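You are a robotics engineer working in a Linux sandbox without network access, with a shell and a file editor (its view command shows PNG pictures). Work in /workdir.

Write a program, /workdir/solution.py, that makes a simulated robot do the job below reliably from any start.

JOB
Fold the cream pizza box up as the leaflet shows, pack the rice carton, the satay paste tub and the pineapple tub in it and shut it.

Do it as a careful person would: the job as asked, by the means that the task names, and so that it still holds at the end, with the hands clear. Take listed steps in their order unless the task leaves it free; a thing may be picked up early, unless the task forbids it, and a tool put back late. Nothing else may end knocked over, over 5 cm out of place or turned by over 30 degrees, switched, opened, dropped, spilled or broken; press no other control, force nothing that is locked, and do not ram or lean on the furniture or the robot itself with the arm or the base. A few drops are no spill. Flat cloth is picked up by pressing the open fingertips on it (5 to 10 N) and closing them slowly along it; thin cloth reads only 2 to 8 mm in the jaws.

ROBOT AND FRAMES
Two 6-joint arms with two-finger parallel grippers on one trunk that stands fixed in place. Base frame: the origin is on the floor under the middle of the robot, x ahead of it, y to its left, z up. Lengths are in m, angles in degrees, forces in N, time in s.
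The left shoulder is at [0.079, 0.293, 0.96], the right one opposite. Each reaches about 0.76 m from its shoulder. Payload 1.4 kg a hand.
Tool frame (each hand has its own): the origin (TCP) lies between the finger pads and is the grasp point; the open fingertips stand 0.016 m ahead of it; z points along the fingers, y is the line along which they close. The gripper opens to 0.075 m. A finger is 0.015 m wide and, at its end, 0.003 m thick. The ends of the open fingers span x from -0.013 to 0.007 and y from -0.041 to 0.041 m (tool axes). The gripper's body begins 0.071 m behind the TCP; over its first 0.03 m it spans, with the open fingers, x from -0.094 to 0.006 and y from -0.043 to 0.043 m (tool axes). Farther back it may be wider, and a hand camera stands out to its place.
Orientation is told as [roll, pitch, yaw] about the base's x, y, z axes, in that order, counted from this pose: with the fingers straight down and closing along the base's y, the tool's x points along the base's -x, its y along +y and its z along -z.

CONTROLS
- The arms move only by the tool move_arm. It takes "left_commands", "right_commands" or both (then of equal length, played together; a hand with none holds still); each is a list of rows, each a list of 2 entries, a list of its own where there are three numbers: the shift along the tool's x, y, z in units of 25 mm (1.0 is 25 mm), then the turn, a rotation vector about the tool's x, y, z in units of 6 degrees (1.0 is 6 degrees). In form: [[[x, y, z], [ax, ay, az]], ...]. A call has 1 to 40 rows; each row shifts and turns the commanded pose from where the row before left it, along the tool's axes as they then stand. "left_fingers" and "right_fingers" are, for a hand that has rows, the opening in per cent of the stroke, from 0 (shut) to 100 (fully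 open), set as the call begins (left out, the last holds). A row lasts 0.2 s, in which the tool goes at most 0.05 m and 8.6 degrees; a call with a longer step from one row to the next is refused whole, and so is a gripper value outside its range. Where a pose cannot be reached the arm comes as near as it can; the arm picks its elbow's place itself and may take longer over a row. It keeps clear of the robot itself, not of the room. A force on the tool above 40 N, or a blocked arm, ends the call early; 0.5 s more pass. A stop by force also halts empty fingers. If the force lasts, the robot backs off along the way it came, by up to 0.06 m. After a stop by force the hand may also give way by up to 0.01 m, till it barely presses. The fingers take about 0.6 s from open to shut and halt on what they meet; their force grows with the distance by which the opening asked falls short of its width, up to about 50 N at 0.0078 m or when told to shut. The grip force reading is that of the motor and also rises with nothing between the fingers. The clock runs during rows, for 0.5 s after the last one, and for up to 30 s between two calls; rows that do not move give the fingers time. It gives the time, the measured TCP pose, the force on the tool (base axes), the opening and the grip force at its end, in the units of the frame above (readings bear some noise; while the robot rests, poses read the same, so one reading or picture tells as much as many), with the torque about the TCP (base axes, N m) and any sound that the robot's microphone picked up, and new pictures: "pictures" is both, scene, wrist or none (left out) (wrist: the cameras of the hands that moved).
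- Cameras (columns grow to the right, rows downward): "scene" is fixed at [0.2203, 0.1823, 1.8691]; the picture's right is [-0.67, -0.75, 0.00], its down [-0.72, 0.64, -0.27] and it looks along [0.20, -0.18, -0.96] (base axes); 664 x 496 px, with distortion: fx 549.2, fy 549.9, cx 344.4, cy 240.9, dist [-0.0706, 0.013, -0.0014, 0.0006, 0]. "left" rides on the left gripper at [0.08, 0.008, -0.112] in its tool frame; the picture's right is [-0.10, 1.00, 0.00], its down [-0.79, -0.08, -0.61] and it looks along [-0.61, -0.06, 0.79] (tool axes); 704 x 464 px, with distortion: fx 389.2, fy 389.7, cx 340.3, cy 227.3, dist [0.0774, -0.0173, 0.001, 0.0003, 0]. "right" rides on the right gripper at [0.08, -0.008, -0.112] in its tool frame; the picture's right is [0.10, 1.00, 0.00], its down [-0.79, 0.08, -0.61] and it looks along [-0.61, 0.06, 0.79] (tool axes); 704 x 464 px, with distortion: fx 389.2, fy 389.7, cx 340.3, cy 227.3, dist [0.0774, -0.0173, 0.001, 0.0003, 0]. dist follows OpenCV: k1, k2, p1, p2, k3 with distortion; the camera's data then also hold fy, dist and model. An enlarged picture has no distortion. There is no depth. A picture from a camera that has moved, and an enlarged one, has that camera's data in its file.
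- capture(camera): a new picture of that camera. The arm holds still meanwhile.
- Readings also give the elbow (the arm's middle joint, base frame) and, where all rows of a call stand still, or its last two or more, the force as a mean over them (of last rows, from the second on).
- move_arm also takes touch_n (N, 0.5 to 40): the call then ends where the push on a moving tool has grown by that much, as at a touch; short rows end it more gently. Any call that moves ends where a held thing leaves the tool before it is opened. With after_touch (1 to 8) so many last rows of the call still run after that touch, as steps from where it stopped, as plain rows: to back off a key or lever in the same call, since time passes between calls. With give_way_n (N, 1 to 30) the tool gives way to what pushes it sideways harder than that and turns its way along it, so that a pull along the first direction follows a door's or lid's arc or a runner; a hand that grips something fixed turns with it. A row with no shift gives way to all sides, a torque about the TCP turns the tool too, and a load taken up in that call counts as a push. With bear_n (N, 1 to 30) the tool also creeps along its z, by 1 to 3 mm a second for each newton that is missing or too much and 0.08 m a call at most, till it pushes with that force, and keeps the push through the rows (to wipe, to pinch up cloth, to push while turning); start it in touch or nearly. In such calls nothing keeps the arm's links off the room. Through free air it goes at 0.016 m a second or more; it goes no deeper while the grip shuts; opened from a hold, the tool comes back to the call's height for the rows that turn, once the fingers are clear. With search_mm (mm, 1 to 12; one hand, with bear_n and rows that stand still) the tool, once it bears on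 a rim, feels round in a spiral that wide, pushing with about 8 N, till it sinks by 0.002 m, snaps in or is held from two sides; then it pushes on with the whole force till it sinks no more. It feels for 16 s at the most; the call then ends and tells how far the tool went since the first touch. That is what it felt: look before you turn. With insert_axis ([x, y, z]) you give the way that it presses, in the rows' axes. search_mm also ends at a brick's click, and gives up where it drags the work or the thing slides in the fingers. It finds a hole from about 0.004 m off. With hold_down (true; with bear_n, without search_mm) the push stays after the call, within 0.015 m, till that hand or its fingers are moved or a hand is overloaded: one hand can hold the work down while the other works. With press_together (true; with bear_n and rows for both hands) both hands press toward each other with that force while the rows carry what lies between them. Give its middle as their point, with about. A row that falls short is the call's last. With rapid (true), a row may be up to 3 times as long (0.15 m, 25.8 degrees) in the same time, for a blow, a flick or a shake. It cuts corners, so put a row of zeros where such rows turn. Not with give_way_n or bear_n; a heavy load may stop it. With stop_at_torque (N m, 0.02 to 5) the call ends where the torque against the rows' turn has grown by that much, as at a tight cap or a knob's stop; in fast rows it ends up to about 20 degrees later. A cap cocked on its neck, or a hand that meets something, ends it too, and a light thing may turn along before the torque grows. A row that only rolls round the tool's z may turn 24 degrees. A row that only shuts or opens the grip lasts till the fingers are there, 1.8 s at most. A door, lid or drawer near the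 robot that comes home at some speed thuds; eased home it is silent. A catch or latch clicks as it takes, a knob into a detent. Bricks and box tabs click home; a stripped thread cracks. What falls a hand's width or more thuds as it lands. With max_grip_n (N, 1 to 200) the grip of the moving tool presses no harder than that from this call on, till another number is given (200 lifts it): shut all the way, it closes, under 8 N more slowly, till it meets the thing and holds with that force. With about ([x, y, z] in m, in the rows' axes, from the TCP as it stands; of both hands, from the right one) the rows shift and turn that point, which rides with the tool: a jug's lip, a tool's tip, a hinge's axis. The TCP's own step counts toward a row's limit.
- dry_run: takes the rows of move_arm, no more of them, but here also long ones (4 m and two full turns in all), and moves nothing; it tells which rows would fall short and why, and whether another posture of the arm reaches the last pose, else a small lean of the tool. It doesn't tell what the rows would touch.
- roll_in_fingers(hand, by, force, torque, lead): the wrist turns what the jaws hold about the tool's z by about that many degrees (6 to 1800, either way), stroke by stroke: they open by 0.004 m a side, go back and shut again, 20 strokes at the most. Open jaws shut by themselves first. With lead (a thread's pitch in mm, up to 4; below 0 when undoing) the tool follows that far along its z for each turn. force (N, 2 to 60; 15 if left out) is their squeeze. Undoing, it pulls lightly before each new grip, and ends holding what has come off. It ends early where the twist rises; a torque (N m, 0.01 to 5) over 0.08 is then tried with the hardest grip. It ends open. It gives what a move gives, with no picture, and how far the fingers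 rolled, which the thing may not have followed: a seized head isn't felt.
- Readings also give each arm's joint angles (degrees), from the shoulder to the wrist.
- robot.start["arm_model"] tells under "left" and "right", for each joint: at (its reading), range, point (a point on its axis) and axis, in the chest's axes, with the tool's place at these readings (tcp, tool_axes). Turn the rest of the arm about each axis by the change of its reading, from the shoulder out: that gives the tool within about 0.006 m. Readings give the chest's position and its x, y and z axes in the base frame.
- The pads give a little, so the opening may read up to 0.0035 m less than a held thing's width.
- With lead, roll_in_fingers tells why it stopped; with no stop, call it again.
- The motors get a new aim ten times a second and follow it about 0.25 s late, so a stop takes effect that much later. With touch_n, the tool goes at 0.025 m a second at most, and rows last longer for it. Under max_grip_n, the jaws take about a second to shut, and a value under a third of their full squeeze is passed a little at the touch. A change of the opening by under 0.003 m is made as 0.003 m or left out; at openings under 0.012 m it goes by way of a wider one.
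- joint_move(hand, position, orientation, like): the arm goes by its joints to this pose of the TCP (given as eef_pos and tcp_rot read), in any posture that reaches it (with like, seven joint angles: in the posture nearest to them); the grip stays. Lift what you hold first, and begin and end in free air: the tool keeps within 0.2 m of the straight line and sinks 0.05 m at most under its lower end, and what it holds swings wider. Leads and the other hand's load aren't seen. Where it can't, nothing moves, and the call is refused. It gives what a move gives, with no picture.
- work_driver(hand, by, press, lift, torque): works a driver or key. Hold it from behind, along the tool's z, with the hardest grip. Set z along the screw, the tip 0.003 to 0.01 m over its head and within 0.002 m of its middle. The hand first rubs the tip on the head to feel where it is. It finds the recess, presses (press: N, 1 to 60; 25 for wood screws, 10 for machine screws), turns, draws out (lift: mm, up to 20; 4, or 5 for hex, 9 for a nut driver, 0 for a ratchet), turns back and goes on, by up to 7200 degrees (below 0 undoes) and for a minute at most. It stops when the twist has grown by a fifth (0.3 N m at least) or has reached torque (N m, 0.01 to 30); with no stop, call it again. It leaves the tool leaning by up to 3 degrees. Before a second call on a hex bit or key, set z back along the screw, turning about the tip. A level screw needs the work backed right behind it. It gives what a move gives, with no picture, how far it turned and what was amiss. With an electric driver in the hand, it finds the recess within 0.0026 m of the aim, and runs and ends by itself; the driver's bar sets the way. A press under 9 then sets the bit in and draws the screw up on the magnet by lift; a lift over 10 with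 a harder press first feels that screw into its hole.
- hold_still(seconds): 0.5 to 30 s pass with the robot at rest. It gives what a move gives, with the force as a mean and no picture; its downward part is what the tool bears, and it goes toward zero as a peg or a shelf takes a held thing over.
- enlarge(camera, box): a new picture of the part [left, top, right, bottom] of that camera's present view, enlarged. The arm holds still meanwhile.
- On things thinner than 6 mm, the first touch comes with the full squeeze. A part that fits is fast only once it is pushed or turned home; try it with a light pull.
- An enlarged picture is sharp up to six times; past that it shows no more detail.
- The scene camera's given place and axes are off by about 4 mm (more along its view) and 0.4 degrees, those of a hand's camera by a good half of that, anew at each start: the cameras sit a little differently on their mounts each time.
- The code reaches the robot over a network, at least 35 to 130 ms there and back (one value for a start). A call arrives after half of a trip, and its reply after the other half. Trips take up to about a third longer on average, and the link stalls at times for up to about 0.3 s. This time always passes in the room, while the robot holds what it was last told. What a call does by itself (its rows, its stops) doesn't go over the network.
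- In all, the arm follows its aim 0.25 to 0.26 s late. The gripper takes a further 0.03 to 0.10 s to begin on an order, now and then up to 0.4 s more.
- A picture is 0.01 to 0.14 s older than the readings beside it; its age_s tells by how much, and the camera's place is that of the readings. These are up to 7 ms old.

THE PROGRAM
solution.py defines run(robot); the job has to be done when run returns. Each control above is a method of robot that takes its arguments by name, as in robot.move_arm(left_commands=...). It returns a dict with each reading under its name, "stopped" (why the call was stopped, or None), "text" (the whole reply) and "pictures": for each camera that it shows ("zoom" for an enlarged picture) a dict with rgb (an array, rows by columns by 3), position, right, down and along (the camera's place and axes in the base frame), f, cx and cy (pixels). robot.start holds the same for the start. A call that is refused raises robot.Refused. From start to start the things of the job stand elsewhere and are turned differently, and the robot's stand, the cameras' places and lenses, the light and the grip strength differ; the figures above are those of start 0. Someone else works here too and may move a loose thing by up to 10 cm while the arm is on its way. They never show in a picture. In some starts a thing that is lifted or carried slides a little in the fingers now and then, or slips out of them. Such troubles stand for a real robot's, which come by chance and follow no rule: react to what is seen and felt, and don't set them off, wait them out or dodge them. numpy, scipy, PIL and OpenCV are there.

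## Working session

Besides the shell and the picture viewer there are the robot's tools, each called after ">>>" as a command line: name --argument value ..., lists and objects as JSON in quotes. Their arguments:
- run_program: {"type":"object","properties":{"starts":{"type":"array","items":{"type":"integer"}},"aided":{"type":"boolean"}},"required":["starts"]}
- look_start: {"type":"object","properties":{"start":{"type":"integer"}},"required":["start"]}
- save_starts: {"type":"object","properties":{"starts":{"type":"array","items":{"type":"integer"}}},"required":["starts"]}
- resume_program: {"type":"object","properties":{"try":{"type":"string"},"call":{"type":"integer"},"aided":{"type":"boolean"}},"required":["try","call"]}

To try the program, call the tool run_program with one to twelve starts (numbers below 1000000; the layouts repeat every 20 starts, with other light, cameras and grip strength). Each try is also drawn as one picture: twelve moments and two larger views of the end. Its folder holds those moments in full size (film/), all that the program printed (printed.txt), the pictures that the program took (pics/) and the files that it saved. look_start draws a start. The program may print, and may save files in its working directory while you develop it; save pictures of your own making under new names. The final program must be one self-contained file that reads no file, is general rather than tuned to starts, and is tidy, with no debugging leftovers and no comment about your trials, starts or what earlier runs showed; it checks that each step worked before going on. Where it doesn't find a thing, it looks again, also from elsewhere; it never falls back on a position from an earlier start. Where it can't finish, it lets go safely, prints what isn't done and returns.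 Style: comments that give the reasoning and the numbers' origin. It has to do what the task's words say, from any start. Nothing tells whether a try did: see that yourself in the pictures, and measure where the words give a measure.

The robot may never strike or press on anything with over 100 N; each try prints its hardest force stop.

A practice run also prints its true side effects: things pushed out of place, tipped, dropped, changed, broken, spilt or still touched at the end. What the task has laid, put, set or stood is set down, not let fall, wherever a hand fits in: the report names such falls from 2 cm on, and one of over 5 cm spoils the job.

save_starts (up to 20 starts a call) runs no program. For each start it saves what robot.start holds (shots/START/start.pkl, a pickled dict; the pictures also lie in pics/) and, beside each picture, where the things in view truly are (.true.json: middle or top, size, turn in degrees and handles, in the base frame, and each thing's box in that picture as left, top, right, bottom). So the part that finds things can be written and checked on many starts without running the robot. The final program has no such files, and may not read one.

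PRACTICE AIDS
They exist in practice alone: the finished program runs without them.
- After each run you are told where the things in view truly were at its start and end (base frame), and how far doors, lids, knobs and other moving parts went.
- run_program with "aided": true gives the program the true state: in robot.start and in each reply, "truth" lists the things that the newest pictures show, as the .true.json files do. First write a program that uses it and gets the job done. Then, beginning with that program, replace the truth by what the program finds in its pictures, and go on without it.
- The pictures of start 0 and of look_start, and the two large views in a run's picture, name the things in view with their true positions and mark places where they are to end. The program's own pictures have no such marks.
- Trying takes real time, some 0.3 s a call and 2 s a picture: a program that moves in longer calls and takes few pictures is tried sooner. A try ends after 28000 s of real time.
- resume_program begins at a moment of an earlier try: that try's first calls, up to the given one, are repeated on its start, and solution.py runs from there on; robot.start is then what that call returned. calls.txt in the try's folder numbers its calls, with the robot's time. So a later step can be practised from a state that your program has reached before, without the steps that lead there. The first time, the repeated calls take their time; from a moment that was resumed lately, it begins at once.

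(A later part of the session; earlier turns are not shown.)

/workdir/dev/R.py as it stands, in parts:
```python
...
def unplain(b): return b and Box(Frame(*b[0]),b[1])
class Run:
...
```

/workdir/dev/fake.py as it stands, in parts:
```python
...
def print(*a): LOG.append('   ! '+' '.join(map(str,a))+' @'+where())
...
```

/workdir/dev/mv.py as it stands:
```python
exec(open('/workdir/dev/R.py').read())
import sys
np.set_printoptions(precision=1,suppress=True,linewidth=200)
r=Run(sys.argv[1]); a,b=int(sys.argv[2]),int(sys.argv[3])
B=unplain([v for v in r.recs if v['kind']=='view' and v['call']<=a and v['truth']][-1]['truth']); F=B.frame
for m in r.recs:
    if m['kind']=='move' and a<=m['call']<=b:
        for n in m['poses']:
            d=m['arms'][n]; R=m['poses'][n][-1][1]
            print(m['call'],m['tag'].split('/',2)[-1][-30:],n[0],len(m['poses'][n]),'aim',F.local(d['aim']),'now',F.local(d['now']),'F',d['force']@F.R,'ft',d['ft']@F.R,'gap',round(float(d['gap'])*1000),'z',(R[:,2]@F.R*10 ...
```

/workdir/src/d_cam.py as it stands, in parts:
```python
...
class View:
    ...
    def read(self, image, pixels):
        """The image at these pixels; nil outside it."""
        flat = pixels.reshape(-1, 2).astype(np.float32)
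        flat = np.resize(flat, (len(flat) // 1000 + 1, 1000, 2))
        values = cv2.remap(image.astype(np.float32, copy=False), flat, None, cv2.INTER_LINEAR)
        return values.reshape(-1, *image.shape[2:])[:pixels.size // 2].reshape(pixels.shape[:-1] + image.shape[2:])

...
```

```bash
cd /workdir; cat > /tmp/j.py <<'EOF'
exec(open('/workdir/dev/R.py').read())
import glob,re,os
for d in ['103_start21','103_start27','103_start23','104_start43','104_start59','102_start0','104_start41']:
    r=Run(d); last=None; out=[]
    for v in r.recs:
        if v['kind']=='view' and v['truth']:
            B=unplain(v['truth']); k=(round(B['side-'],1),round(B['side+'],1))
            if k[0]>60 and (last is None or abs(k[0]-last[0])>0.25 or abs(k[1]-last[1])>0.6):
                out.append(f"{v['call']}:{k[0]}/{k[1]}(F{B['front']:.0f})"); last=k
    print(d,' '.join(out))
EOF
timeout 200 python3 /tmp/j.py; grep -n "def raise_side" -B48 -A26 src/j_tray.py; grep -nE "^\[[0-9 ]+\] [a-z_]+ .*mem" runs/103_start21/log.txt | cut -d' ' -f1,3,4 | cut -d: -f2 | tr '\n' ' ' | cut -c1-900
```

```text
103_start21 318:94.1/80.0(F0) 355:94.1/76.1(F0) 396:89.3/76.1(F-0) 432:89.3/74.5(F0) 469:83.7/74.5(F-0) 490:84.6/74.5(F27) 532:90.9/80.4(F54) 588:90.9/89.0(F89) 618:91.7/89.0(F89) 907:91.0/89.0(F89) 966:88.9/88.9(F89)
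103_start27 296:94.3/82.6(F0) 331:94.3/77.4(F0) 369:90.3/77.4(F-0) 405:90.2/78.5(F-0) 443:84.0/78.4(F-0) 464:84.0/81.8(F11) 483:84.2/76.6(F27) 588:89.9/83.0(F52) 655:90.1/88.7(F89) 677:91.1/88.7(F89) 943:90.9/89.5(F89)
103_start23 266:95.0/81.4(F0) 303:95.0/76.4(F0) 342:90.8/76.4(F-0) 416:83.3/76.7(F-0) 437:83.8/76.7(F27) 477:89.7/81.8(F53) 531:90.0/88.9(F89) 550:90.4/88.9(F89) 798:90.3/89.6(F89)
104_start43 279:93.7/80.3(F0) 313:93.6/75.0(F0) 349:89.9/75.0(F-0) 385:89.9/73.3(F-0) 421:84.7/73.3(F-0) 478:90.6/80.6(F52) 539:90.5/88.9(F89) 560:91.3/88.9(F89) 888:90.8/88.8(F89) 939:90.8/89.5(F89)
104_start59 291:93.9/82.0(F0) 328:93.9/74.4(F-1) 368:88.4/74.4(F-0) 403:88.4/76.5(F-0) 440:79.8/76.5(F-0) 461:80.5/76.5(F27) 499:89.7/82.4(F52) 552:89.1/89.1(F89) 573:89.4/89.1(F89) 825:89.0/89.0(F89) 874:89.6/89.6(F89)
102_start0 284:95.0/83.8(F0) 319:95.0/79.0(F0) 360:90.6/79.0(F-0) 433:81.9/78.8(F-0) 454:82.2/78.8(F28) 496:89.9/84.2(F53) 599:89.3/89.1(F89) 620:89.6/89.1(F89)
104_start41 310:94.3/82.1(F0) 347:94.3/77.0(F0) 388:83.9/77.0(F-0) 456:84.0/75.9(F-0) 498:89.0/75.9(F-0) 528:89.0/81.3(F5) 663:89.5/69.3(F27) 706:90.1/81.8(F51) 804:90.2/88.9(F89) 825:90.6/88.9(F89)
16-    for middle in (30, -20):    # the push has to aim at the holding finger, or the blank spins about it
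17-        pads = Pads(d, 0.06, (8, 14), LEANS, (middle - 30, middle, middle + 30))
18-        edge = box.at(far, np.c_[-s * 126.3 + 0 * pads.place, pads.place, 1 + 0 * pads.place])
19-        points = pivot + apply(swing, (edge - pivot)[:, None]) - UP * np.clip(0.0448 * sind(box[far]), 0, 0.01)
20-        cost = 0.05 * abs(pads.tilt - 14) + 0.03 * pads.lean + 0.015 * abs(pads.place - 20)
21-        # The crease levers the side up about its outer part, which therefore has to lie on the table.
22-        spots = [(s * 94, y, 0.02 * abs(y - 30)) for y in (middle - 20, middle, middle + 20)
23-                 if bench.room.inside(frame.at(s * 118, y, 0)) > 0]
24-        options += [(Ways(arm, bench.room, pads.R, pads.tip, points, forces, cost, 0.06, 0.03 * UP - BESIDE * d,
25-                          (3, 0.04 * UP - AWAY * d)), holds(arm.other, bench.room, frame, spots, -20 * UP, card))
26-                    for arm in bench.arms if spots]
27-    return pair(options)
28-
29-
30-def tip_blank(bench, s):
31-    way, hold = planned(bench, plan_tip, s)
32-    out, side = -s * bench.box.frame.ex, 'side' + MARK[s]
33-    with held_down(bench, hold):
34-        catch_edge(bench, way, out, bench.box['side' + MARK[-s]] < 5)
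35-        way.arm.move(*way.aims[1:], step=0.01, rest=5)
36-        ease_back(way, 3, out)
37-    bench.look({side: (0, 21, 45)})
38-
39-
40-def plan_side(bench, box, s):
41-    """A pad takes the side's edge from outside, then its face, and lays it nearly flat on the base."""
42-    frame, side, out = box.frame, 'side' + MARK[s], s * box.frame.ex
43-    angles = np.r_[np.arange(box[side], 171, 12), 176]
44-    along, normal = out * col(cosd(angles)) + UP * col(sind(angles)), UP * col(cosd(angles)) - out * col(sind(angles))
45-    edge = 44.8 * along - 1.5 * normal - (UP + sind(8) * out) * col(np.interp(angles, (60, 90), (16, 9)))
46-    face = col(np.interp(angles, (90, 130, 176), (36, 38, 36))) * along - 2.5 * normal
47-    path = edge + (face - edge) * col(np.clip((angles - 78) / 12, 0, 1))
48-    path[:, 2] = np.maximum(path[:, 2], 0.5)
49-    forces = col(np.interp(angles, (60, 100), (6, 7.5))) * normal - col(np.interp(angles, (20, 60), (4, 0))) * along
50-    others = box.raised(apart_from(side))
51-    card = np.vstack([others] + [box.bent({side: a}).cloud(family(side)) for a in (90, 115, 140, 170)])
52-    options, sprung = [], int(np.searchsorted(angles, 88))
53-    for arm in bench.arms:      # each hand keeps to its own end of the box
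54-        pads = Pads(-out, 0.045, (4, 8, 12), LEANS, (20, 45, 65))
55-        points = frame.at(s * 81.5, 0, 1.5) + (path + (arm.side * col(pads.place) * frame.ey)[:, None]) / 1000
56-        cost = 0.1 * abs(pads.tilt - 8) + 0.02 * pads.lean + 0.02 * pads.place
57-        spots = [(s * x, -arm.side * y, 0.03 * y + 0.04 * (15 - x)) for x in (15, -10) for y in (15, 40, 65)]
58-        options.append((Ways(arm, bench.room, pads.R, pads.tip, points, forces, cost, 0.045, 0.03 * UP + 0.012 * out,
59-                             (sprung, 0.04 * UP + AWAY * out), others, 0.014, 0.002),
60-                        holds(arm.other, bench.room, frame, spots, 4 * out - 22 * UP, card)))
61-    return *pair(options), sprung
62-
63-
64:def raise_side(bench, s):
65-    way, hold, sprung = planned(bench, plan_side, s)
66-    arm, first, out = way.arm, way.aims[0], s * bench.box.frame.ex
67-    with held_down(bench, hold):
68-        bench.approach(way)
69-        arm.move(first.off(0.012 * out))
70-        arm.settle()
71-        arm.move(first.off(force=-4 * out), step=0.005)
72-        arm.lead(way.aims)
73-        arm.push(way.aims[-1].off(force=-18 * UP - 4 * out), step=0.01, rest=8)
74-        arm.move(*[aim.off() for aim in way.aims[:sprung:-1]], way.aims[sprung].off(AWAY * out), way.exit, step=0.012)
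75-    # Pressed on the front and back walls, the ears may have been bent outward.
76-    ears = [{f'{end} ear{MARK[s]}': (-45, -7, 10)} for end in ('front', 'back')]
77-    bench.look({'side' + MARK[s]: (5, 83, 110)}, *ears)
78-
79-
80-# The shut fingers' edges, as points about the tip (mm): whichever of them leads is what meets a panel.
81-FINGER_EDGES = np.vstack([np.linspace((x, s * y, 0), (far, s * wide, back), 34) for s in (-1, 1)
82-                          for x, y, far, wide, back in ((6, 3, 7, 25, -68), (-6, 3, -94, 20, -51),
83-                                                        (0, 3, -30, 25, -68), (-6, 0, -94, 0, -51))])
84-
85-
86-def leading(points, panel):
87-    """Of each row of points (flat frame), the one that meets the panel first when they come from outside."""
88-    return points[np.arange(len(points)), np.where(panel.depth(points) > 0, points[..., 2], -99).argmax(-1)]
89-
90-
[39 slide [ [55 slide [ [77 slide [ [131 tip_blank 1 [153 tip_blank 1 [178 tip_blank -1 [202 raise_side 1 [260 raise_side -1 [322 fold_ear front [359 fold_ear front [400 fold_ear back [436 fold_ear back [473 rock_tray front [494 curl_front mem [536 lock_front mem [601 rock_tray back [622 raise_lid mem [622 let_go mem [622 take_tray (25, [632 carry [0.41 [655 fold_wing 1 [655 carry [ [681 fold_wing -1 [681 carry [ [708 fold_flap mem [708 carry [0.42 [748 park mem [748 let_go mem [757 pack rice [778 pack satay [798 pack pineapple [824 shut mem [842 back_off mem [855 shut mem [855 park mem [855 let_go mem [855 take_tray (25, [865 carry [0.39 [874 let_go mem [900 back_off mem [913 shut mem [913 park mem [913 let_go mem [913 take_tray (25, [923 carry [0.36 [933 let_go mem [959 back_off mem [972 shut mem [972 park mem [972 let_go mem [972 take_tray (25, [982 carry [0.38 [992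 let_go mem [1017 b
```

```bash
cd /workdir; grep -n "^def " src/j_tray.py; sed -n '/^def plan_rock/,/^def plan_curl/p' src/j_tray.py | head -90; python3 dev/mv.py 103_start21 601 618 | cut -c1-175
```

```text
7:def plan_tip(bench, box, s):
30:def tip_blank(bench, s):
40:def plan_side(bench, box, s):
64:def raise_side(bench, s):
86:def leading(points, panel):
91:def plan_ear(bench, box, ear):
118:def fold_ear(bench, ear):
131:def plan_rock(bench, box, wall):
149:def pinch_card(bench, way):
161:def rock_tray(bench, wall):
175:def plan_push(bench, box, path, lean=25):
206:def hook(box):
211:def plan_curl(bench, box):
219:def curl_front(bench):
234:def lock_path(box):
242:def lock_front(bench):
269:def seat_inner_wall(bench, arm, last):
def plan_rock(bench, box, wall):
    """Flat card gives a pad next to no hold. So the tray is pinched by an ear and rocked over the wall's crease: the
    table then bends the wall, which afterwards stands up enough for a finger to get under it."""
    frame, end, rise = box.frame, 1 if wall == 'back' else -1, steps(0, 56, 7.5)
    pivot, swing = frame.at(0, end * 86.5, 1.5), turn(-end * frame.ex, rise)
    pads, options = Pads(frame.ey, 0.0, (0,), (-12, -6, 0, 6, 12, 18, 25, 32)), []
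    for s in (-1, 1):
        ear = f'{wall} ear{MARK[s]}'
        point = box.bent({ear: 90}).at(ear, (s * 99, end * 108, 1.5))
        clear = hand_gap(point - pads.R @ TIP, pads.R, 0.036, box.raised(apart_from(ear)))
        keep = clear > 0.005
        cost = (0.04 * abs(pads.lean) - 100 * np.minimum(clear, 0.012) + 1.2)[keep]
        options += [Ways(arm, bench.room, swing @ pads.R[keep, None], TIP, pivot + swing @ (point - pivot),
                         -UP * col(np.interp(rise, (0, 14), (2, 9))), cost + 2 * (arm.side != end), 0.036, 0.045 * UP,
                         (0, 0.045 * UP)) for arm in bench.arms]
    return cheapest(*options),


def pinch_card(bench, way):
    arm, aim = way.arm, way.aims[0].off()
    bench.approach(way)
    bench.confirm(arm)
    arm.move(aim.off(0.75 * (way.hover.p - aim.p)))
    arm.settle()
    arm.move(aim, step=0.01)
    arm.settle(1)
    if not 0.001 < arm.grip(0.0, max_grip_n=200) < 0.006:       # the card reads 2 mm
        raise Setback('the card is not between the fingers')


def rock_tray(bench, wall):
    way, = planned(bench, plan_rock, wall)
    card = (bench.box.cloud() - way.aims[0].p) @ way.aims[0].R
    bench.rest(way.arm.other, np.vstack([aim.p + card @ aim.R.T for aim in way.aims]))
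    pinch_card(bench, way)
    with suppress(Setback):     # whatever ends the rocking, the tray has first to be set down again
        way.arm.move(*way.aims, step=0.012, rest=10)
    reached = np.argmin([norm(turned(way.arm.now().R, aim.R)) for aim in way.aims])
    way.arm.move(*[aim.off(force=aim.force / 3) for aim in way.aims[reached::-1]], way.aims[0].off(), step=0.02)
    way.arm.grip(0.03, rest=2)
    way.arm.move(way.exit, step=0.015)
    bench.look({wall: (-2, 21, 45)})


def plan_push(bench, box, path, lean=25):
    """The leading fingertip's way along a path: y and z (mm), its push along y and z (N), the fingers' opening (mm)
    and how far they point toward the box (degrees). The hand leans aside by lean at the most."""
    frame, pads = box.frame, Pads(box.frame.ey, 0.0, (0, lean // 4), np.linspace(-lean, lean, 5), (-40, -10, 20))
    y, z, _, _, opening, tilt = path.T
    middles = frame.at(np.c_[0 * y, y - opening / 2 * cosd(tilt), z - opening / 2 * sind(tilt)])
    cost = 0.2 * pads.tilt + 0.08 * abs(pads.lean) + 0.03 * abs(pads.place + 10)
    card = np.vstack([box.raised(), box.bent({'front': 90, 'top': 0, 'inner': 0}).cloud(family('front'))])
    spots = [(x, y, 0.01 * abs(y - 30) + 0.01 * abs(x)) for x in (-35, 0, 35) for y in (5, 30, 55)]
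    walls, enter = box.raised(['side-', 'side+', 'back ear-', 'back ear+']), 0.02 * (UP - frame.ey)
    return pair((Ways(arm, bench.room, turn(frame.ex, tilt) @ pads.R[:, None], pads.tip,
                      middles + (col(pads.place) * frame.ex)[:, None] / 1000, path[:, 2:4] @ [frame.ey, UP], cost,
                      opening[0] / 1000, enter, (-1, UP * (0.105 - z[-1] / 1000)), walls, 0.0, 0.006),
                 holds(arm.other, bench.room, frame, spots, -2 * frame.ey - 14 * UP, card)) for arm in bench.arms)


# Pushed over in one go, the front strip would drive the ears inward and jam on them. So it is first only curled into
# a hook, and let go. The hook then comes down on the ears from above while the wall still leans out, which presses
# them level. The other finger brings the wall upright, and the first takes the inner wall down. A hook that has been
# closed before hangs low; the first finger must not get under its edge, so it stays high while the other pushes.
CURL = [(-112, 84, 3, 1, 0, 8), (-84, 84, 3, 0, 0, 0), (-70, 81, 4, -1, 0, 0), (-59, 77, 4.5, -2, 0, 0),
        (-52, 70, 3.5, -4, 0, 0), (-51, 62, 1, -6, 0, 0), (-55, 54, -1, -7, 0, 0), (-58, 45, -2, -8, 0, 0)]
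UNCURL = [(-62, 62, 0, -2, 0, 0), (-80, 76, 0, 0, 0, 0), (-112, 84, 0, 0, 0, 0)]
OPEN_HOOK = [(-116, 80, 0, 0, 56, 0), (-90, 78, 0, 0, 56, 0), (-72, 72, 1, -1, 56, 0), (-57, 61, 1, -2, 56, 0),
             (-52, 51, 1, -3, 56, 0), (-49, 42, 1, -5, 51, 0)]
LOW_HOOK = [(-85, 74, 0, 0, 64, 45), (-62, 72, 3, 2, 64, 45), (-50, 73, 6, 1, 64, 45), (-44, 72, 7, 0, 62, 45),
            (-53, 56, 6, -1, 44, 36), (-52, 45, 3, -4, 41, 18)]
LOCK = [(-50, 36, 0, -5, 41, 0), (-54, 32, 0, -6, 35, 0), (-58, 24, 0, -6, 30, 0), (-62, 15, 0, -4, 26, 0)]
WEDGED = [(-61, 62, 0, 0, 41, 0), (-61, 21, 0, 0, 41, 0)]       # the inner wall is down, its tabs beside their slots


def hook(box):
    """How far the inner wall is turned over against the front wall."""
    return box['top'] + box['inner']


def plan_curl(bench, box):
602 rest/go/play r 13 aim [-172.7 -598.   238.8] now [-170.5 -595.9  237.5] F [0. 0. 0.] ft [ 1.7 -0.4  0.7] gap 75 z [ 1.4 -1.  -9.8] x [-8.   5.7 -1.7]
603 pinch_card/approach/go/play l 13 aim [-55.8  82.3  82.1] now [-58.   84.1  82.7] F [0. 0. 0.] ft [ 1.3 -0.3 -0.2] gap 36 z [ -0.5   0.2 -10. ] x [-10.   -0.1   0.5]
604 pinch_card/approach/go/play l 2 aim [-55.8  82.3  62.1] now [-55.1  83.8  64.4] F [0. 0. 0.] ft [-0.4  1.5  0.2] gap 36 z [ -0.5   0.2 -10. ] x [-10.   -0.1   0.5]
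607 pinch_card/play l 1 aim [-55.8  82.3  50.9] now [-54.7  83.2  53.4] F [0. 0. 0.] ft [-0.4 -0.4  0.8] gap 36 z [ -0.5   0.2 -10. ] x [-10.   -0.1   0.5]
608 pinch_card/settle/play l 1 aim [-55.8  82.3  50.9] now [-57.5  82.7  51.1] F [0. 0. 0.] ft [-1.   0.4  0.6] gap 36 z [ -0.5   0.2 -10. ] x [-10.   -0.1   0.5]
609 pinch_card/settle/play l 1 aim [-55.8  82.3  50.9] now [-54.9  82.7  50.1] F [0. 0. 0.] ft [ 0.7 -0.3 -0.9] gap 36 z [ -0.4   0.2 -10. ] x [-10.   -0.1   0.4]
610 pinch_card/play l 4 aim [-55.8  82.3  17.1] now [-55.4  83.2  16.5] F [0. 0. 0.] ft [ 0.9  0.  -1.1] gap 36 z [ -0.4   0.2 -10. ] x [-10.   -0.1   0.4]
611 pinch_card/settle/play l 1 aim [-55.8  82.3  17.1] now [-56.7  82.2  16.2] F [0. 0. 0.] ft [-0.3 -0.3 -0.4] gap 36 z [ -0.5   0.2 -10. ] x [-10.   -0.1   0.5]
612 pinch_card/grip/push/play l 4 aim [-55.8  82.3  17.1] now [-57.3  82.1  15.6] F [0. 0. 0.] ft [-0.5  0.5 -0.2] gap 2 z [ -0.5   0.2 -10. ] x [-10.   -0.1   0.5]
613 play l 19 aim [-55.8  98.2  11.9] now [-55.8  97.5   9.3] F [ 0.  0. -9.] ft [ 0.1 -2.   7.9] gap 2 z [-0.8 -7.2 -6.9] x [-9.9  1.6 -0.5]
614 play l 11 aim [-55.8  82.3  17.1] now [-57.6  81.9  15.2] F [0. 0. 0.] ft [-0.1  0.2  0.9] gap 2 z [ -0.5   0.2 -10. ] x [-10.   -0.1   0.5]
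615 grip/push/play l 3 aim [-55.8  82.3  17.1] now [-57.6  82.2  15.2] F [0. 0. 0.] ft [-0.3  0.6 -0.1] gap 30 z [ -0.5   0.2 -10. ] x [-10.   -0.1   0.5]
616 play l 4 aim [-55.8  82.3  62.1] now [-57.7  81.9  59.8] F [0. 0. 0.] ft [ 2.1 -0.5 -1.1] gap 30 z [ -0.5   0.2 -10. ] x [-10.   -0.1   0.5]
617 /views_of/glance/visit/go/play r 16 aim [ -7.4 -22.6 148.9] now [ -7.4 -20.2 150.8] F [0. 0. 0.] ft [2.  1.6 0.4] gap 75 z [-1.6  8.1 -5.7] x [-4.4  4.6  7.7]
```

```bash
cd /workdir; sed -n '/^def plan_curl/,$p' src/j_tray.py; sed -n '/^def take_tray/,/^def twisting/p' src/l_lid.py
```

```text
def plan_curl(bench, box):
    """The shut fingers first point under the strip's edge, and come upright as it rises."""
    rise = steps(min(box['front'], 55), 62, 9)
    push, tilt = np.minimum((rise - rise[0]) / 4, 3), np.interp(rise, (30, 62), (28, 16))
    start = np.c_[-87 - 95 * cosd(rise), 95 * sind(rise) - 11, push, push / 2, 0 * rise, tilt]
    return plan_push(bench, box, np.vstack([start, CURL, UNCURL]))


def curl_front(bench):
    way, hold = planned(bench, plan_curl)
    arm, curl, uncurl = way.arm, -len(CURL + UNCURL), -len(UNCURL)
    with held_down(bench, hold):
        bench.approach(way)
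        arm.move(way.aims[0].off(-0.02 * bench.box.frame.ey))
        arm.settle()
        arm.move(*way.aims[:curl + 1], step=0.005)
        arm.lead(way.aims[curl + 1:uncurl - 3], most=10, stuck=0.011)
        arm.lead(way.aims[uncurl - 3:uncurl], most=24)      # coming down on the ears, it also draws the sides upright
        bench.rig.wait(3)
        arm.move(*way.aims[uncurl:], way.exit, step=0.015)
    bench.look({'front': (5, 54, 75), 'top': (-5, 52, 85)})


def lock_path(box):
    if hook(box) > 90:
        return A(WEDGED if box['front'] > 78 and hook(box) > 135 else LOW_HOOK + LOCK, float)
    path = A(OPEN_HOOK + LOCK, float)
    path[:5, 1] -= 0.45 * max(hook(box) - 55, 0) * A([1, 1, 0.75, 0.45, 0.25])      # its edge sinks 0.45 mm a degree
    return path


def lock_front(bench):
    path = lock_path(bench.box)
    try:        # a leaning hand gets a poorer hold on the inner wall
        way, hold = planned(bench, plan_push, path, 12)
    except NoWay:
        way, hold = planned(bench, plan_push, path)
    arm, clicks = way.arm, bench.rig.clicks
    with held_down(bench, hold):
        bench.approach(way)
        arm.move(way.aims[0])
        arm.settle()
        for aim, opening in zip(way.aims[1:], path[1:, 4] / 1000):
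            if opening < 0.04 and arm.now().point[2] > TABLE + 0.044:       # the outer finger would land on the wall
                break
            if abs(opening - arm.read('finger_gap')) > 0.003:
                arm.grip(opening, aim, rest=0, max_grip_n=30)
            arm.lead([aim], tries=2, most=17)
        if arm.now().point[2] < TABLE + 0.027:
            seat_inner_wall(bench, arm, way.aims[-1])
        arm.move(arm.now().off(0.02 * UP), way.exit, step=0.015)
    if bench.rig.clicks > clicks:
        bench.box = bench.box.bent(TRAY)
        bench.look({'front': (40, 90, 95)})
    else:
        bench.look({'front': (0, 55, 95), 'inner': (-30, 35, 130)})


def seat_inner_wall(bench, arm, last):
    """The inner wall's tabs scrape over the base, so the fingers rise as they shut; if it jams, they take it lower
    down, at a longer lever. Under a push from above and an easing grip it then creeps till the tabs find their slots;
    a fingertip on the wall's top seats it fully."""
    frame, clicks = bench.box.frame, bench.rig.clicks
    x, _, height = frame.local(last.point)

    def jaws(y, z, push=0):
        return Aim.at(frame.at(x, y, z), last.R, -push * UP, last.tip)

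    arm.grip(0.024, jaws(-77, height - 3), max_grip_n=200)
    for lift in (2, 2, 5, 8):
        if arm.grip(0.0, jaws(-82, height + 3, -lift), 5) < 0.0115:     # the double wall reads 9 mm
            break
        height = 7
        arm.grip(0.032, jaws(-74, height, 9), 4)
    else:
        return
    if arm.now().point[2] < TABLE + 0.014:      # they need room to slide down
        arm.grip(0.018, jaws(-82, 10))
        arm.move(jaws(-82, 24, -3))
        arm.grip(0.0, jaws(-82, 21))
    for push, squeezes in ((14, (18, 13, 10, 7, 4)), (22, (30, 18, 13, 10, 7, 4))):
        for squeeze in squeezes:
            arm.grip(0.0, jaws(-82, 18, push), 4, max_grip_n=squeeze)
        if bench.rig.clicks > clicks:
            break
    arm.push(arm.now(), step=0.01)      # opened under the push, the fingers would dart down
    arm.grip(0.026, max_grip_n=15)
    arm.move(jaws(-82, 68))
    arm.grip(0.0, jaws(-83, WALL + CARD + 15), max_grip_n=200)
    arm.settle(1)
    arm.move(jaws(-83, WALL + CARD), jaws(-83, WALL + CARD, 18), step=0.008, rest=3)
    arm.move(jaws(-83, 68), step=0.015)


TRAY = dict.fromkeys(family('front') + family('side-') + family('side+'), 90.0)
def take_tray(bench, grip):
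    way = cheapest(holding(bench, [bench.box.frame], grip))
    arm, aim = way.arm, way.aims[0]
    bench.approach(way)
    bench.confirm(arm)
    arm.move(aim.off(0.032 * UP))
    arm.settle()
    arm.move(aim.off(), step=0.01)
    if not 0.006 < arm.grip(0.0, max_grip_n=30) < 0.016:        # the double wall is 10 mm thick
        raise Setback('the front wall is not between the fingers')
    arm.move(aim, step=0.01)
    arm.busy, bench.grip, bench.held_at = True, grip, bench.box.frame


def carry(bench, goal):
    frames = carry_frames(bench, bench.box.put(bench.held_at), goal, bench.grip)
    way = cheapest(holding(bench, frames, bench.grip))
    swept = np.vstack([bench.box.put(frame).raised() for frame in frames[::-2]])
    if (cKDTree(swept).query(beads(bench.left.bodies()[0]))[0] - BEAD_RADIUS).min() < ROOMY:
        bench.rest(bench.left, swept)
    bench.make_room(way)
    way.arm.move(*[aim.off(0.001 * UP) for aim in way.aims])
    way.arm.settle()
    way.arm.move(way.aims[-1])
    bench.box, bench.held_at = bench.box.put(goal), goal
    bench.look()


def level_place(bench):
    """The nearest place where the tray can stand on the table; tipped, its lid may reach over the trunk's plate."""
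    if not (bench.grip and bench.held_at.place[3]):
        return Frame(*bench.box.frame.place[:3])
    box, (x, y, yaw, _) = bench.box.put(bench.held_at), bench.held_at.place
    others = islice(places(bench, box, yaw - np.arange(0, 50, 10), near=3), 0, 120, 3)
    for frame, _ in chain([(Frame(x, y, yaw), 0)], others):
        with suppress(NoWay):
            carry_frames(bench, box, frame, bench.grip)
            return frame
    raise NoWay('the tray cannot be set down')


def set_level(bench):
    if bench.grip and bench.held_at.place[3]:
        carry(bench, level_place(bench))


def let_go(bench):
    if bench.grip:
        set_level(bench)
        way = cheapest(holding(bench, [bench.held_at], bench.grip))
        way.arm.move(way.aims[0].off())
        way.arm.grip(0.03, max_grip_n=200)
        way.arm.move(way.exit, step=0.015)
        way.arm.busy, bench.grip = False, None
        bench.look()


def lid_rise(box):
    """The angle by which the flap's edge stands up about the back wall's crease."""
    _, y, z = box.frame.local(box.at('flap', (0, 331, 1.5)))
    return np.degrees(np.arctan2(z - 1.5, y - 86.5))


def plan_lid(bench, box, grip):
    """A pad takes the flap's edge from below, and leads the lid past upright."""
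    frame, start = box.frame, lid_rise(box)
    angles = np.r_[start, start + 2, steps(start + 5, 106, 7)]
    lifted = box.bent({'back': np.minimum(angles, 90), 'lid': np.maximum(angles - 90, 0), 'flap': 0.0})
    _, along, normal = np.moveaxis(lifted.placed('flap')[0], -1, 0)
    pads = Pads(-frame.ey, 0.035, (16,), (0, 15, 30))
    R, over = turn(frame.ex, -0.28 * (angles - start)) @ pads.R[:, None], col(np.clip((angles - 70) / 20, 0, 1))
    points = lifted.at('flap', (0, 331, 1)) + 0.014 * (R[..., 2] * (1 - over) - along * over)
    forces = normal * col(np.minimum(1.4, 0.12 * (angles - start))) - along * col(np.interp(angles, (30, 75), (3.5, 0)))
    sprung = int(np.searchsorted(angles, 38))
    ways = Ways(bench.left, bench.room, R, pads.tip, points, forces, 0.1 * pads.lean, 0.035,
                0.03 * UP + AWAY * frame.ey, (sprung, 0.04 * UP + AWAY * frame.ey))
    return beside_grip(bench, box, grip, ways), sprung


def raise_lid(bench):
    way, sprung = held_plan(bench, plan_lid)
    out = bench.box.frame.ey
    catch_edge(bench, way, out, False)
    way.arm.move(*way.aims[1:], step=0.012)
    ease_back(way, sprung, out)
    bench.look({'back': (0, 34, 50), 'lid': (-4, 1, 25)})


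def smoothest(margins, swings):
    """For each row of margins, the lid's swing to use: far from the joints' limits, and changing slowly from nil."""
    costs = np.maximum(20 - margins, 0) ** 2 + 1e4 * (margins < 5) + 0.5 * abs(swings)
    total, came_from, columns = costs[0] + 1e6 * (swings != 0), [], np.arange(len(swings))
    for row in costs[1:]:
        options = A([total, np.r_[total[1:], 1e9] + 3, np.r_[1e9, total[:-1]] + 3])
        came_from.append(columns + A([0, 1, -1])[options.argmin(0)])
        total = row + options.min(0)
    path = [total.argmin()]
    for row in came_from[::-1]:
        path.append(row[path[-1]])
    return A(path[::-1])


# The lid is too soft to push a wing against, so the wing is pinched from its upper end and twisted about its crease.
# The left wrist has the range for that only with the tray turned and tipped so that the lid leans toward its shoulder.
# The hand has to lean outward for the inner finger to fit into the closing fold; where that takes too much room, the
# wing is first brought half way with a straighter hand.
WING_YAWS, WING_TILTS = (45, 35, 55, 25, 65, 15, 75), (0, 10, 15, 20)
FULL_TWIST, HALF_TWIST = (30, 168), (5, 112)        # the hand's lean, and how far the wing is bent
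WING_GOOD = 80      # degrees from which a wing slides inside the side wall
WING_CLEAR = 0.04   # m by which the hand comes and goes along its fingers


def swung(box, swing):
    return box.bent({'back': box['back'] + 0.55 * swing, 'lid': box['lid'] + 0.45 * swing})


def twisting(box, s, angle, lean):
```

```bash
cd /workdir; cat src/i_ways.py | sed -n 1,175p; sed -n '/^def planned/,/^def /p' src/k_place.py; sed -n '/^def plan_ear/,/^def plan_rock/p' src/j_tray.py
```

```text
# ------------------------------------------------------------------------------------ choosing hands and postures
# Each step says where a fingertip has to go and how hard it has to push. Which hand does it, and how that hand is
# turned, is chosen among some thousand candidates, since two hands at one small box leave little room.

def upright_hands(frame, leans, towards, spins, places=(0,)):
    """Tool axes with the camera's side toward spin, leaned toward a direction; with the lean and place of each."""
    lean, toward, spin, place = grid(leans, towards, spins, places)
    keep = (lean > 0) | (toward == towards[0])
    lean, toward, spin, place = lean[keep], toward[keep] + frame.place[2], spin[keep] + frame.place[2], place[keep]
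    return turn(heading(toward + 90), lean) @ axes(-UP, heading(spin)), lean, place.astype(int)


class Pads:
    """Candidate postures in which one finger's pad faces along the level direction d.

    tilt: how far the fingers point along d; lean: how far the hand leans aside, camera low; place: a free number.
    """

    def __init__(self, d, opening, tilts, leans, places=(0,), sides=(-1, 1)):
        self.tilt, self.lean, side, self.place = grid(tilts, leans, sides, places)
        z, x = d * col(sind(self.tilt)) - UP * col(cosd(self.tilt)), col(side) * np.cross(UP, d)
        c, s = col(cosd(self.lean)), col(sind(self.lean))
        self.R = axes(z * c - x * s, x * c + z * s)
        self.tip = np.c_[0.005 * np.sign(self.lean), -np.sign(self.R[:, :, 1] @ d) * opening / 2, 0.015 + 0 * side]


class Way:
    """One arm's part in a step: it comes through the air to hover, works through the aims and ends at exit."""

    def __init__(self, arm, opening, aims, cost, bodies, number):
        self.arm, self.opening, self.cost, self.bodies, self.number = arm, opening, cost, bodies, number
        self.hover, *self.aims, self.exit = aims


class Ways:
    """Of the candidates (first axis) for leading the tool point tip through points (second axis), those that the arm
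    can go, cheapest first.

    It begins at enter from the first point, and ends at leave[1] from point number leave[0]. card: points of the
    box that the hand has to keep clear of, except within spare of the tip. but: an item that it may touch.
    """

    def __init__(self, arm, room, R, tip, points, forces, cost, opening=0.0, enter=0.03 * UP, leave=(0, 0.03 * UP),
                 card=NO_LOAD, spare=0.0, clear=0.003, but=None):
        shape = len(R), points.shape[-2], 3
        rows = np.r_[0, :shape[1], leave[0]]
        R = np.broadcast_to(R if R.ndim == 4 else R[:, None], shape + (3,))[:, rows]
        tip, points, forces = (np.broadcast_to(v, shape)[:, rows] for v in (tip[..., None, :], points, forces))
        points[:, 0] += enter
        points[:, -1] += leave[1]
        forces[:, [0, -1]] = 0
        p = points - apply(R, tip)
        q, margin = ik(arm.foot, p, R)
        low = (p[..., 2:] + R[..., 2, :] @ HAND_CORNERS.T).min((1, 2)) - TABLE
        i = np.flatnonzero((margin.min(1) > 5) & (low > 0.012))
        posture = Posture(arm.foot, q[i])
        pull = posture.pull(forces[i], tip[i])
        pushed = arm.as_read(q[i]) + pull
        margin = np.minimum(margin[i], np.minimum(pushed - Q_MIN, Q_MAX - pushed).min(-1) + 3).min(1)
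        offset = norm(apply(posture.J[..., :3, :], np.radians(pull)))
        unused = (slack(norm(forces[i])) - offset).min(1)     # friction may ask for another 20 to 30 mm
        bodies = np.stack([posture.capsules(opening), Posture(arm.told, pushed).capsules(opening)], 1)
        tight = body_gap(bodies).min((1, 2))
        cost = (cost + np.zeros(len(p)))[i] + 0.3 * np.maximum(15 - margin, 0) + 30 * offset.max(1) + \
            100 * np.maximum(0.03 - unused, 0) + 250 * np.maximum(0.015 - tight, 0) + \
            sum(3 * (abs(q[i, 1] - old).max(1) < 15) for old in arm.shunned)
        k = np.flatnonzero((margin > 5) & (unused > 0) & (tight > 0.003))
        k = k[np.argsort(cost[k])][:1200]
        k = k[(room.gap(beads(bodies[k, 0]), but) - BEAD_RADIUS).min((1, 2)) > 0.004]
        for part in np.array_split(card[np.argsort(-card[:, 2])], len(card) // 150 + 1):
            for j in range(1, shape[1] + 1):
                at = i[k], j
                k = k[hand_gap(p[at], R[at], opening, part, tip[at], spare) > clear]
        self.arm, self.opening, self.cost, self.bodies, self.numbers = arm, opening, cost[k], bodies[k], i[k]
        self.poses = [v[i[k]] for v in (p, R, forces, tip)]

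    def __getitem__(self, k):
        aims = [Aim(*v) for v in zip(*(v[k] for v in self.poses))]
        return Way(self.arm, self.opening, aims, self.cost[k], self.bodies[k], self.numbers[k])


def pair(options, together=False):
    """The cheapest two ways, one for each arm, that keep apart: by 12 mm if possible.

    The second arm stands at its one aim while the first works, unless they move together.
    """
    best, found = 40, None
    for first, second in options:
        last = first.bodies.shape[2] - 1
        rows = sorted(range(last + 1), key=lambda j: j not in (last - 1, last // 2))
        checks = [(kind, j, j if together else 1) for j in rows for kind in (0, 1)] + [(0, last, -1)]
        for w, own in enumerate(first.cost[:20]):
            left, gap = np.arange(len(second.cost)), np.ones(len(second.cost))
            for kind, j, k in checks + [(None,) * 3]:
                cost = own + second.cost[left] + 1000 * np.maximum(0.012 - gap, 0)
                keep = (cost < best) & (gap > 0.002)
                left, gap, cost = left[keep], gap[keep], cost[keep]
                if not len(left):
                    break
                if kind is None:
                    best, found = cost.min(), (first[w], second[left[cost.argmin()]])
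                    found[0].cost = best
                else:
                    gap = np.minimum(gap, arms_gap(second.bodies[left, kind, k], first.bodies[w, kind, j]))
    if not found:
        raise NoWay('the two hands find no room')
    return found


def cheapest(*options):
    options = [ways for ways in options if len(ways.cost)]
    if not options:
        raise NoWay('no posture reaches')
    return min(options, key=lambda ways: ways.cost[0])[0]


def holds(arm, room, frame, spots, force, card, leans=(0, 15, 30, 45)):
    """Ways to hold the box down with shut fingertips at one of the spots: x, y (mm) and a cost."""
    R, lean, place = upright_hands(frame, leans, range(0, 360, 45), range(0, 360, 30), range(len(spots)))
    x, y, cost = A(spots, float)[place].T
    return Ways(arm, room, R, TIP, frame.at(np.c_[x, y, CARD + 0 * x])[:, None], force, cost + 0.02 * lean,
                card=thinned(card[card[:, 2] > TABLE + 0.005], 0.006), clear=0.005)


@contextmanager
def held_down(bench, hold):
    """One hand presses the box on the table for as long as the other works."""
    arm, aim = hold.arm, hold.aims[0]
    bench.approach(hold)
    bench.confirm(arm)
    arm.move(aim.off(0.008 * UP))
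    arm.settle()
    arm.move(aim.off(), aim.off(force=-5 * UP), step=0.004)
    arm.move(aim, step=0.01)
    with bench.staying(arm):
        yield
    arm.move(aim.off(force=-2 * UP), hold.exit, step=0.012)


def catch_edge(bench, way, out, flat):
    """Sets a fingertip down beside a cut edge, on the table if the card lies flat, and brings its pad to bear on it."""
    arm, aim, down = way.arm, way.aims[0], -2.0 * UP * flat
    bench.approach(way)
    beside = out * ((way.hover.p - aim.p) @ out)
    arm.move(aim.off(beside + 0.008 * UP))
    arm.settle()
    arm.move(aim.off(beside), aim.off(beside, down), step=0.003)
    arm.move(aim.off(force=aim.force + down), step=0.004)


def ease_back(way, to, out):
    """Lets the card spring back slowly as far as aim number to, and leaves it sideways."""
    aims = [aim.off(force=aim.force / 2) for aim in way.aims[:to:-1]]
    way.arm.move(*aims, way.aims[to].off(AWAY * out), way.exit, step=0.02)


BESIDE, AWAY = 0.009, 0.018     # m from an edge at which a finger comes down and goes up: over twice the aiming error
LEANS = (0, 15, 30, 42)
def planned(bench, plan, *args):
    """The plan for a step on the blank, which is first slid to a better place if the arms cannot do it here. A turn
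    comes out only roughly, so a second and third shift may be needed."""
    for _ in range(3):
        if fits(bench, bench.box, 0.003):
            with suppress(NoWay):
                return plan(bench, bench.box, *args)
        yaw = bench.box.frame.place[2]      # without a turn, one finger can do it
        yaws = [yaw] * int(abs(yaw) < 18) + [other for other in FLAT_YAWS if abs(other - yaw) >= LEAST_TURN]
        make_way_for(bench, lambda *at: plan(*at, *args), yaws)
    return plan(bench, bench.box, *args)


def drags(arm, bench, frames, spots):
def plan_ear(bench, box, ear):
    """Shut fingertips sweep the ear round from outside, low down, so that they do not tip the side outward."""
    frame, s, end = box.frame, 1 if ear[-1] == '+' else -1, 1 if 'back' in ear else -1
    angles = steps(min(box[ear], 60) - 16, 156, 20)
    R, lean, follow = upright_hands(frame, (0, 12, 24, 36), range(0, 360, 30), range(0, 360, 20), range(4))
    R = turn(UP, s * end * 0.3 * np.outer(follow, angles - 70)) @ R[:, None]
    reachable = [ik(arm.foot, frame.at(s * 60, end * 80, 35), R[:, [0, -1]])[1].min(1) > -15 for arm in bench.arms]
    R, lean, follow = (v[np.any(reachable, 0)] for v in (R, lean, follow))
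    spot, swept = A([s * 95, end * 124, 0]), box.bent({ear: angles})
    panel_axes = swept.placed(ear)[0]
    contact = np.stack([leading(spot + FINGER_EDGES @ np.swapaxes(R[:, k], 1, 2) @ panel_axes[k], PANELS[ear])
                        for k in range(len(angles))], 1)
    points = swept.at(ear, spot) - contact[..., 2:] * panel_axes[..., 2] / 1000
    lever = abs(contact[..., 1]) - 83.5
    tipping = (abs(contact[..., 0]) - 81.5) / np.maximum(lever, 1) * cosd(angles)   # torque on the side, to the ear's
    cost = 6 * np.maximum(tipping.max(1) - 0.35, 0) + 1.5 * np.maximum(-tipping.min(1) - 0.35, 0) + \
        0.1 * contact[..., 2].mean(1) + 0.01 * lean + 0.15 * follow
    keep, sprung = (lever.min(1) > 18) & (cost < 9), int(np.searchsorted(angles, 58))
    others = box.raised(apart_from(ear))
    card = np.vstack([others] + [box.bent({ear: a}).cloud([ear]) for a in (60, 110, 150)])
    spots = [(x, -end * y, 0.005 * abs(y - 50) + 0.01 * abs(x)) for x in (-35, 0, 35) for y in (15, 50, 108)]
    return *pair((Ways(arm, bench.room, R[keep], TIP, points[keep], 1.5 * panel_axes[..., 2], cost[keep], 0.0,
                       0.05 * UP, (sprung, 0.05 * UP), others),
                  holds(arm.other, bench.room, frame, spots, -12 * UP, card, (0, 20, 40)))
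                 for arm in bench.arms), sprung


def fold_ear(bench, ear):
    way, hold, sprung = planned(bench, plan_ear, ear)
    arm, side = way.arm, PANELS[ear].parent
    with held_down(bench, hold):
        bench.approach(way)
        arm.move(way.aims[0].off())
        arm.settle(1)
        arm.lead(way.aims[1:], tries=2)
        bench.rig.wait(5)       # the crease gives a little more while it is held
        arm.move(*[aim.off() for aim in way.aims[sprung:][::-1]], way.exit, step=0.02)
    bench.look({side: (bench.box[side] - 25, bench.box[side] - 4, bench.box[side] + 8), ear: (-45, 88, 115)})


def plan_rock(bench, box, wall):
```

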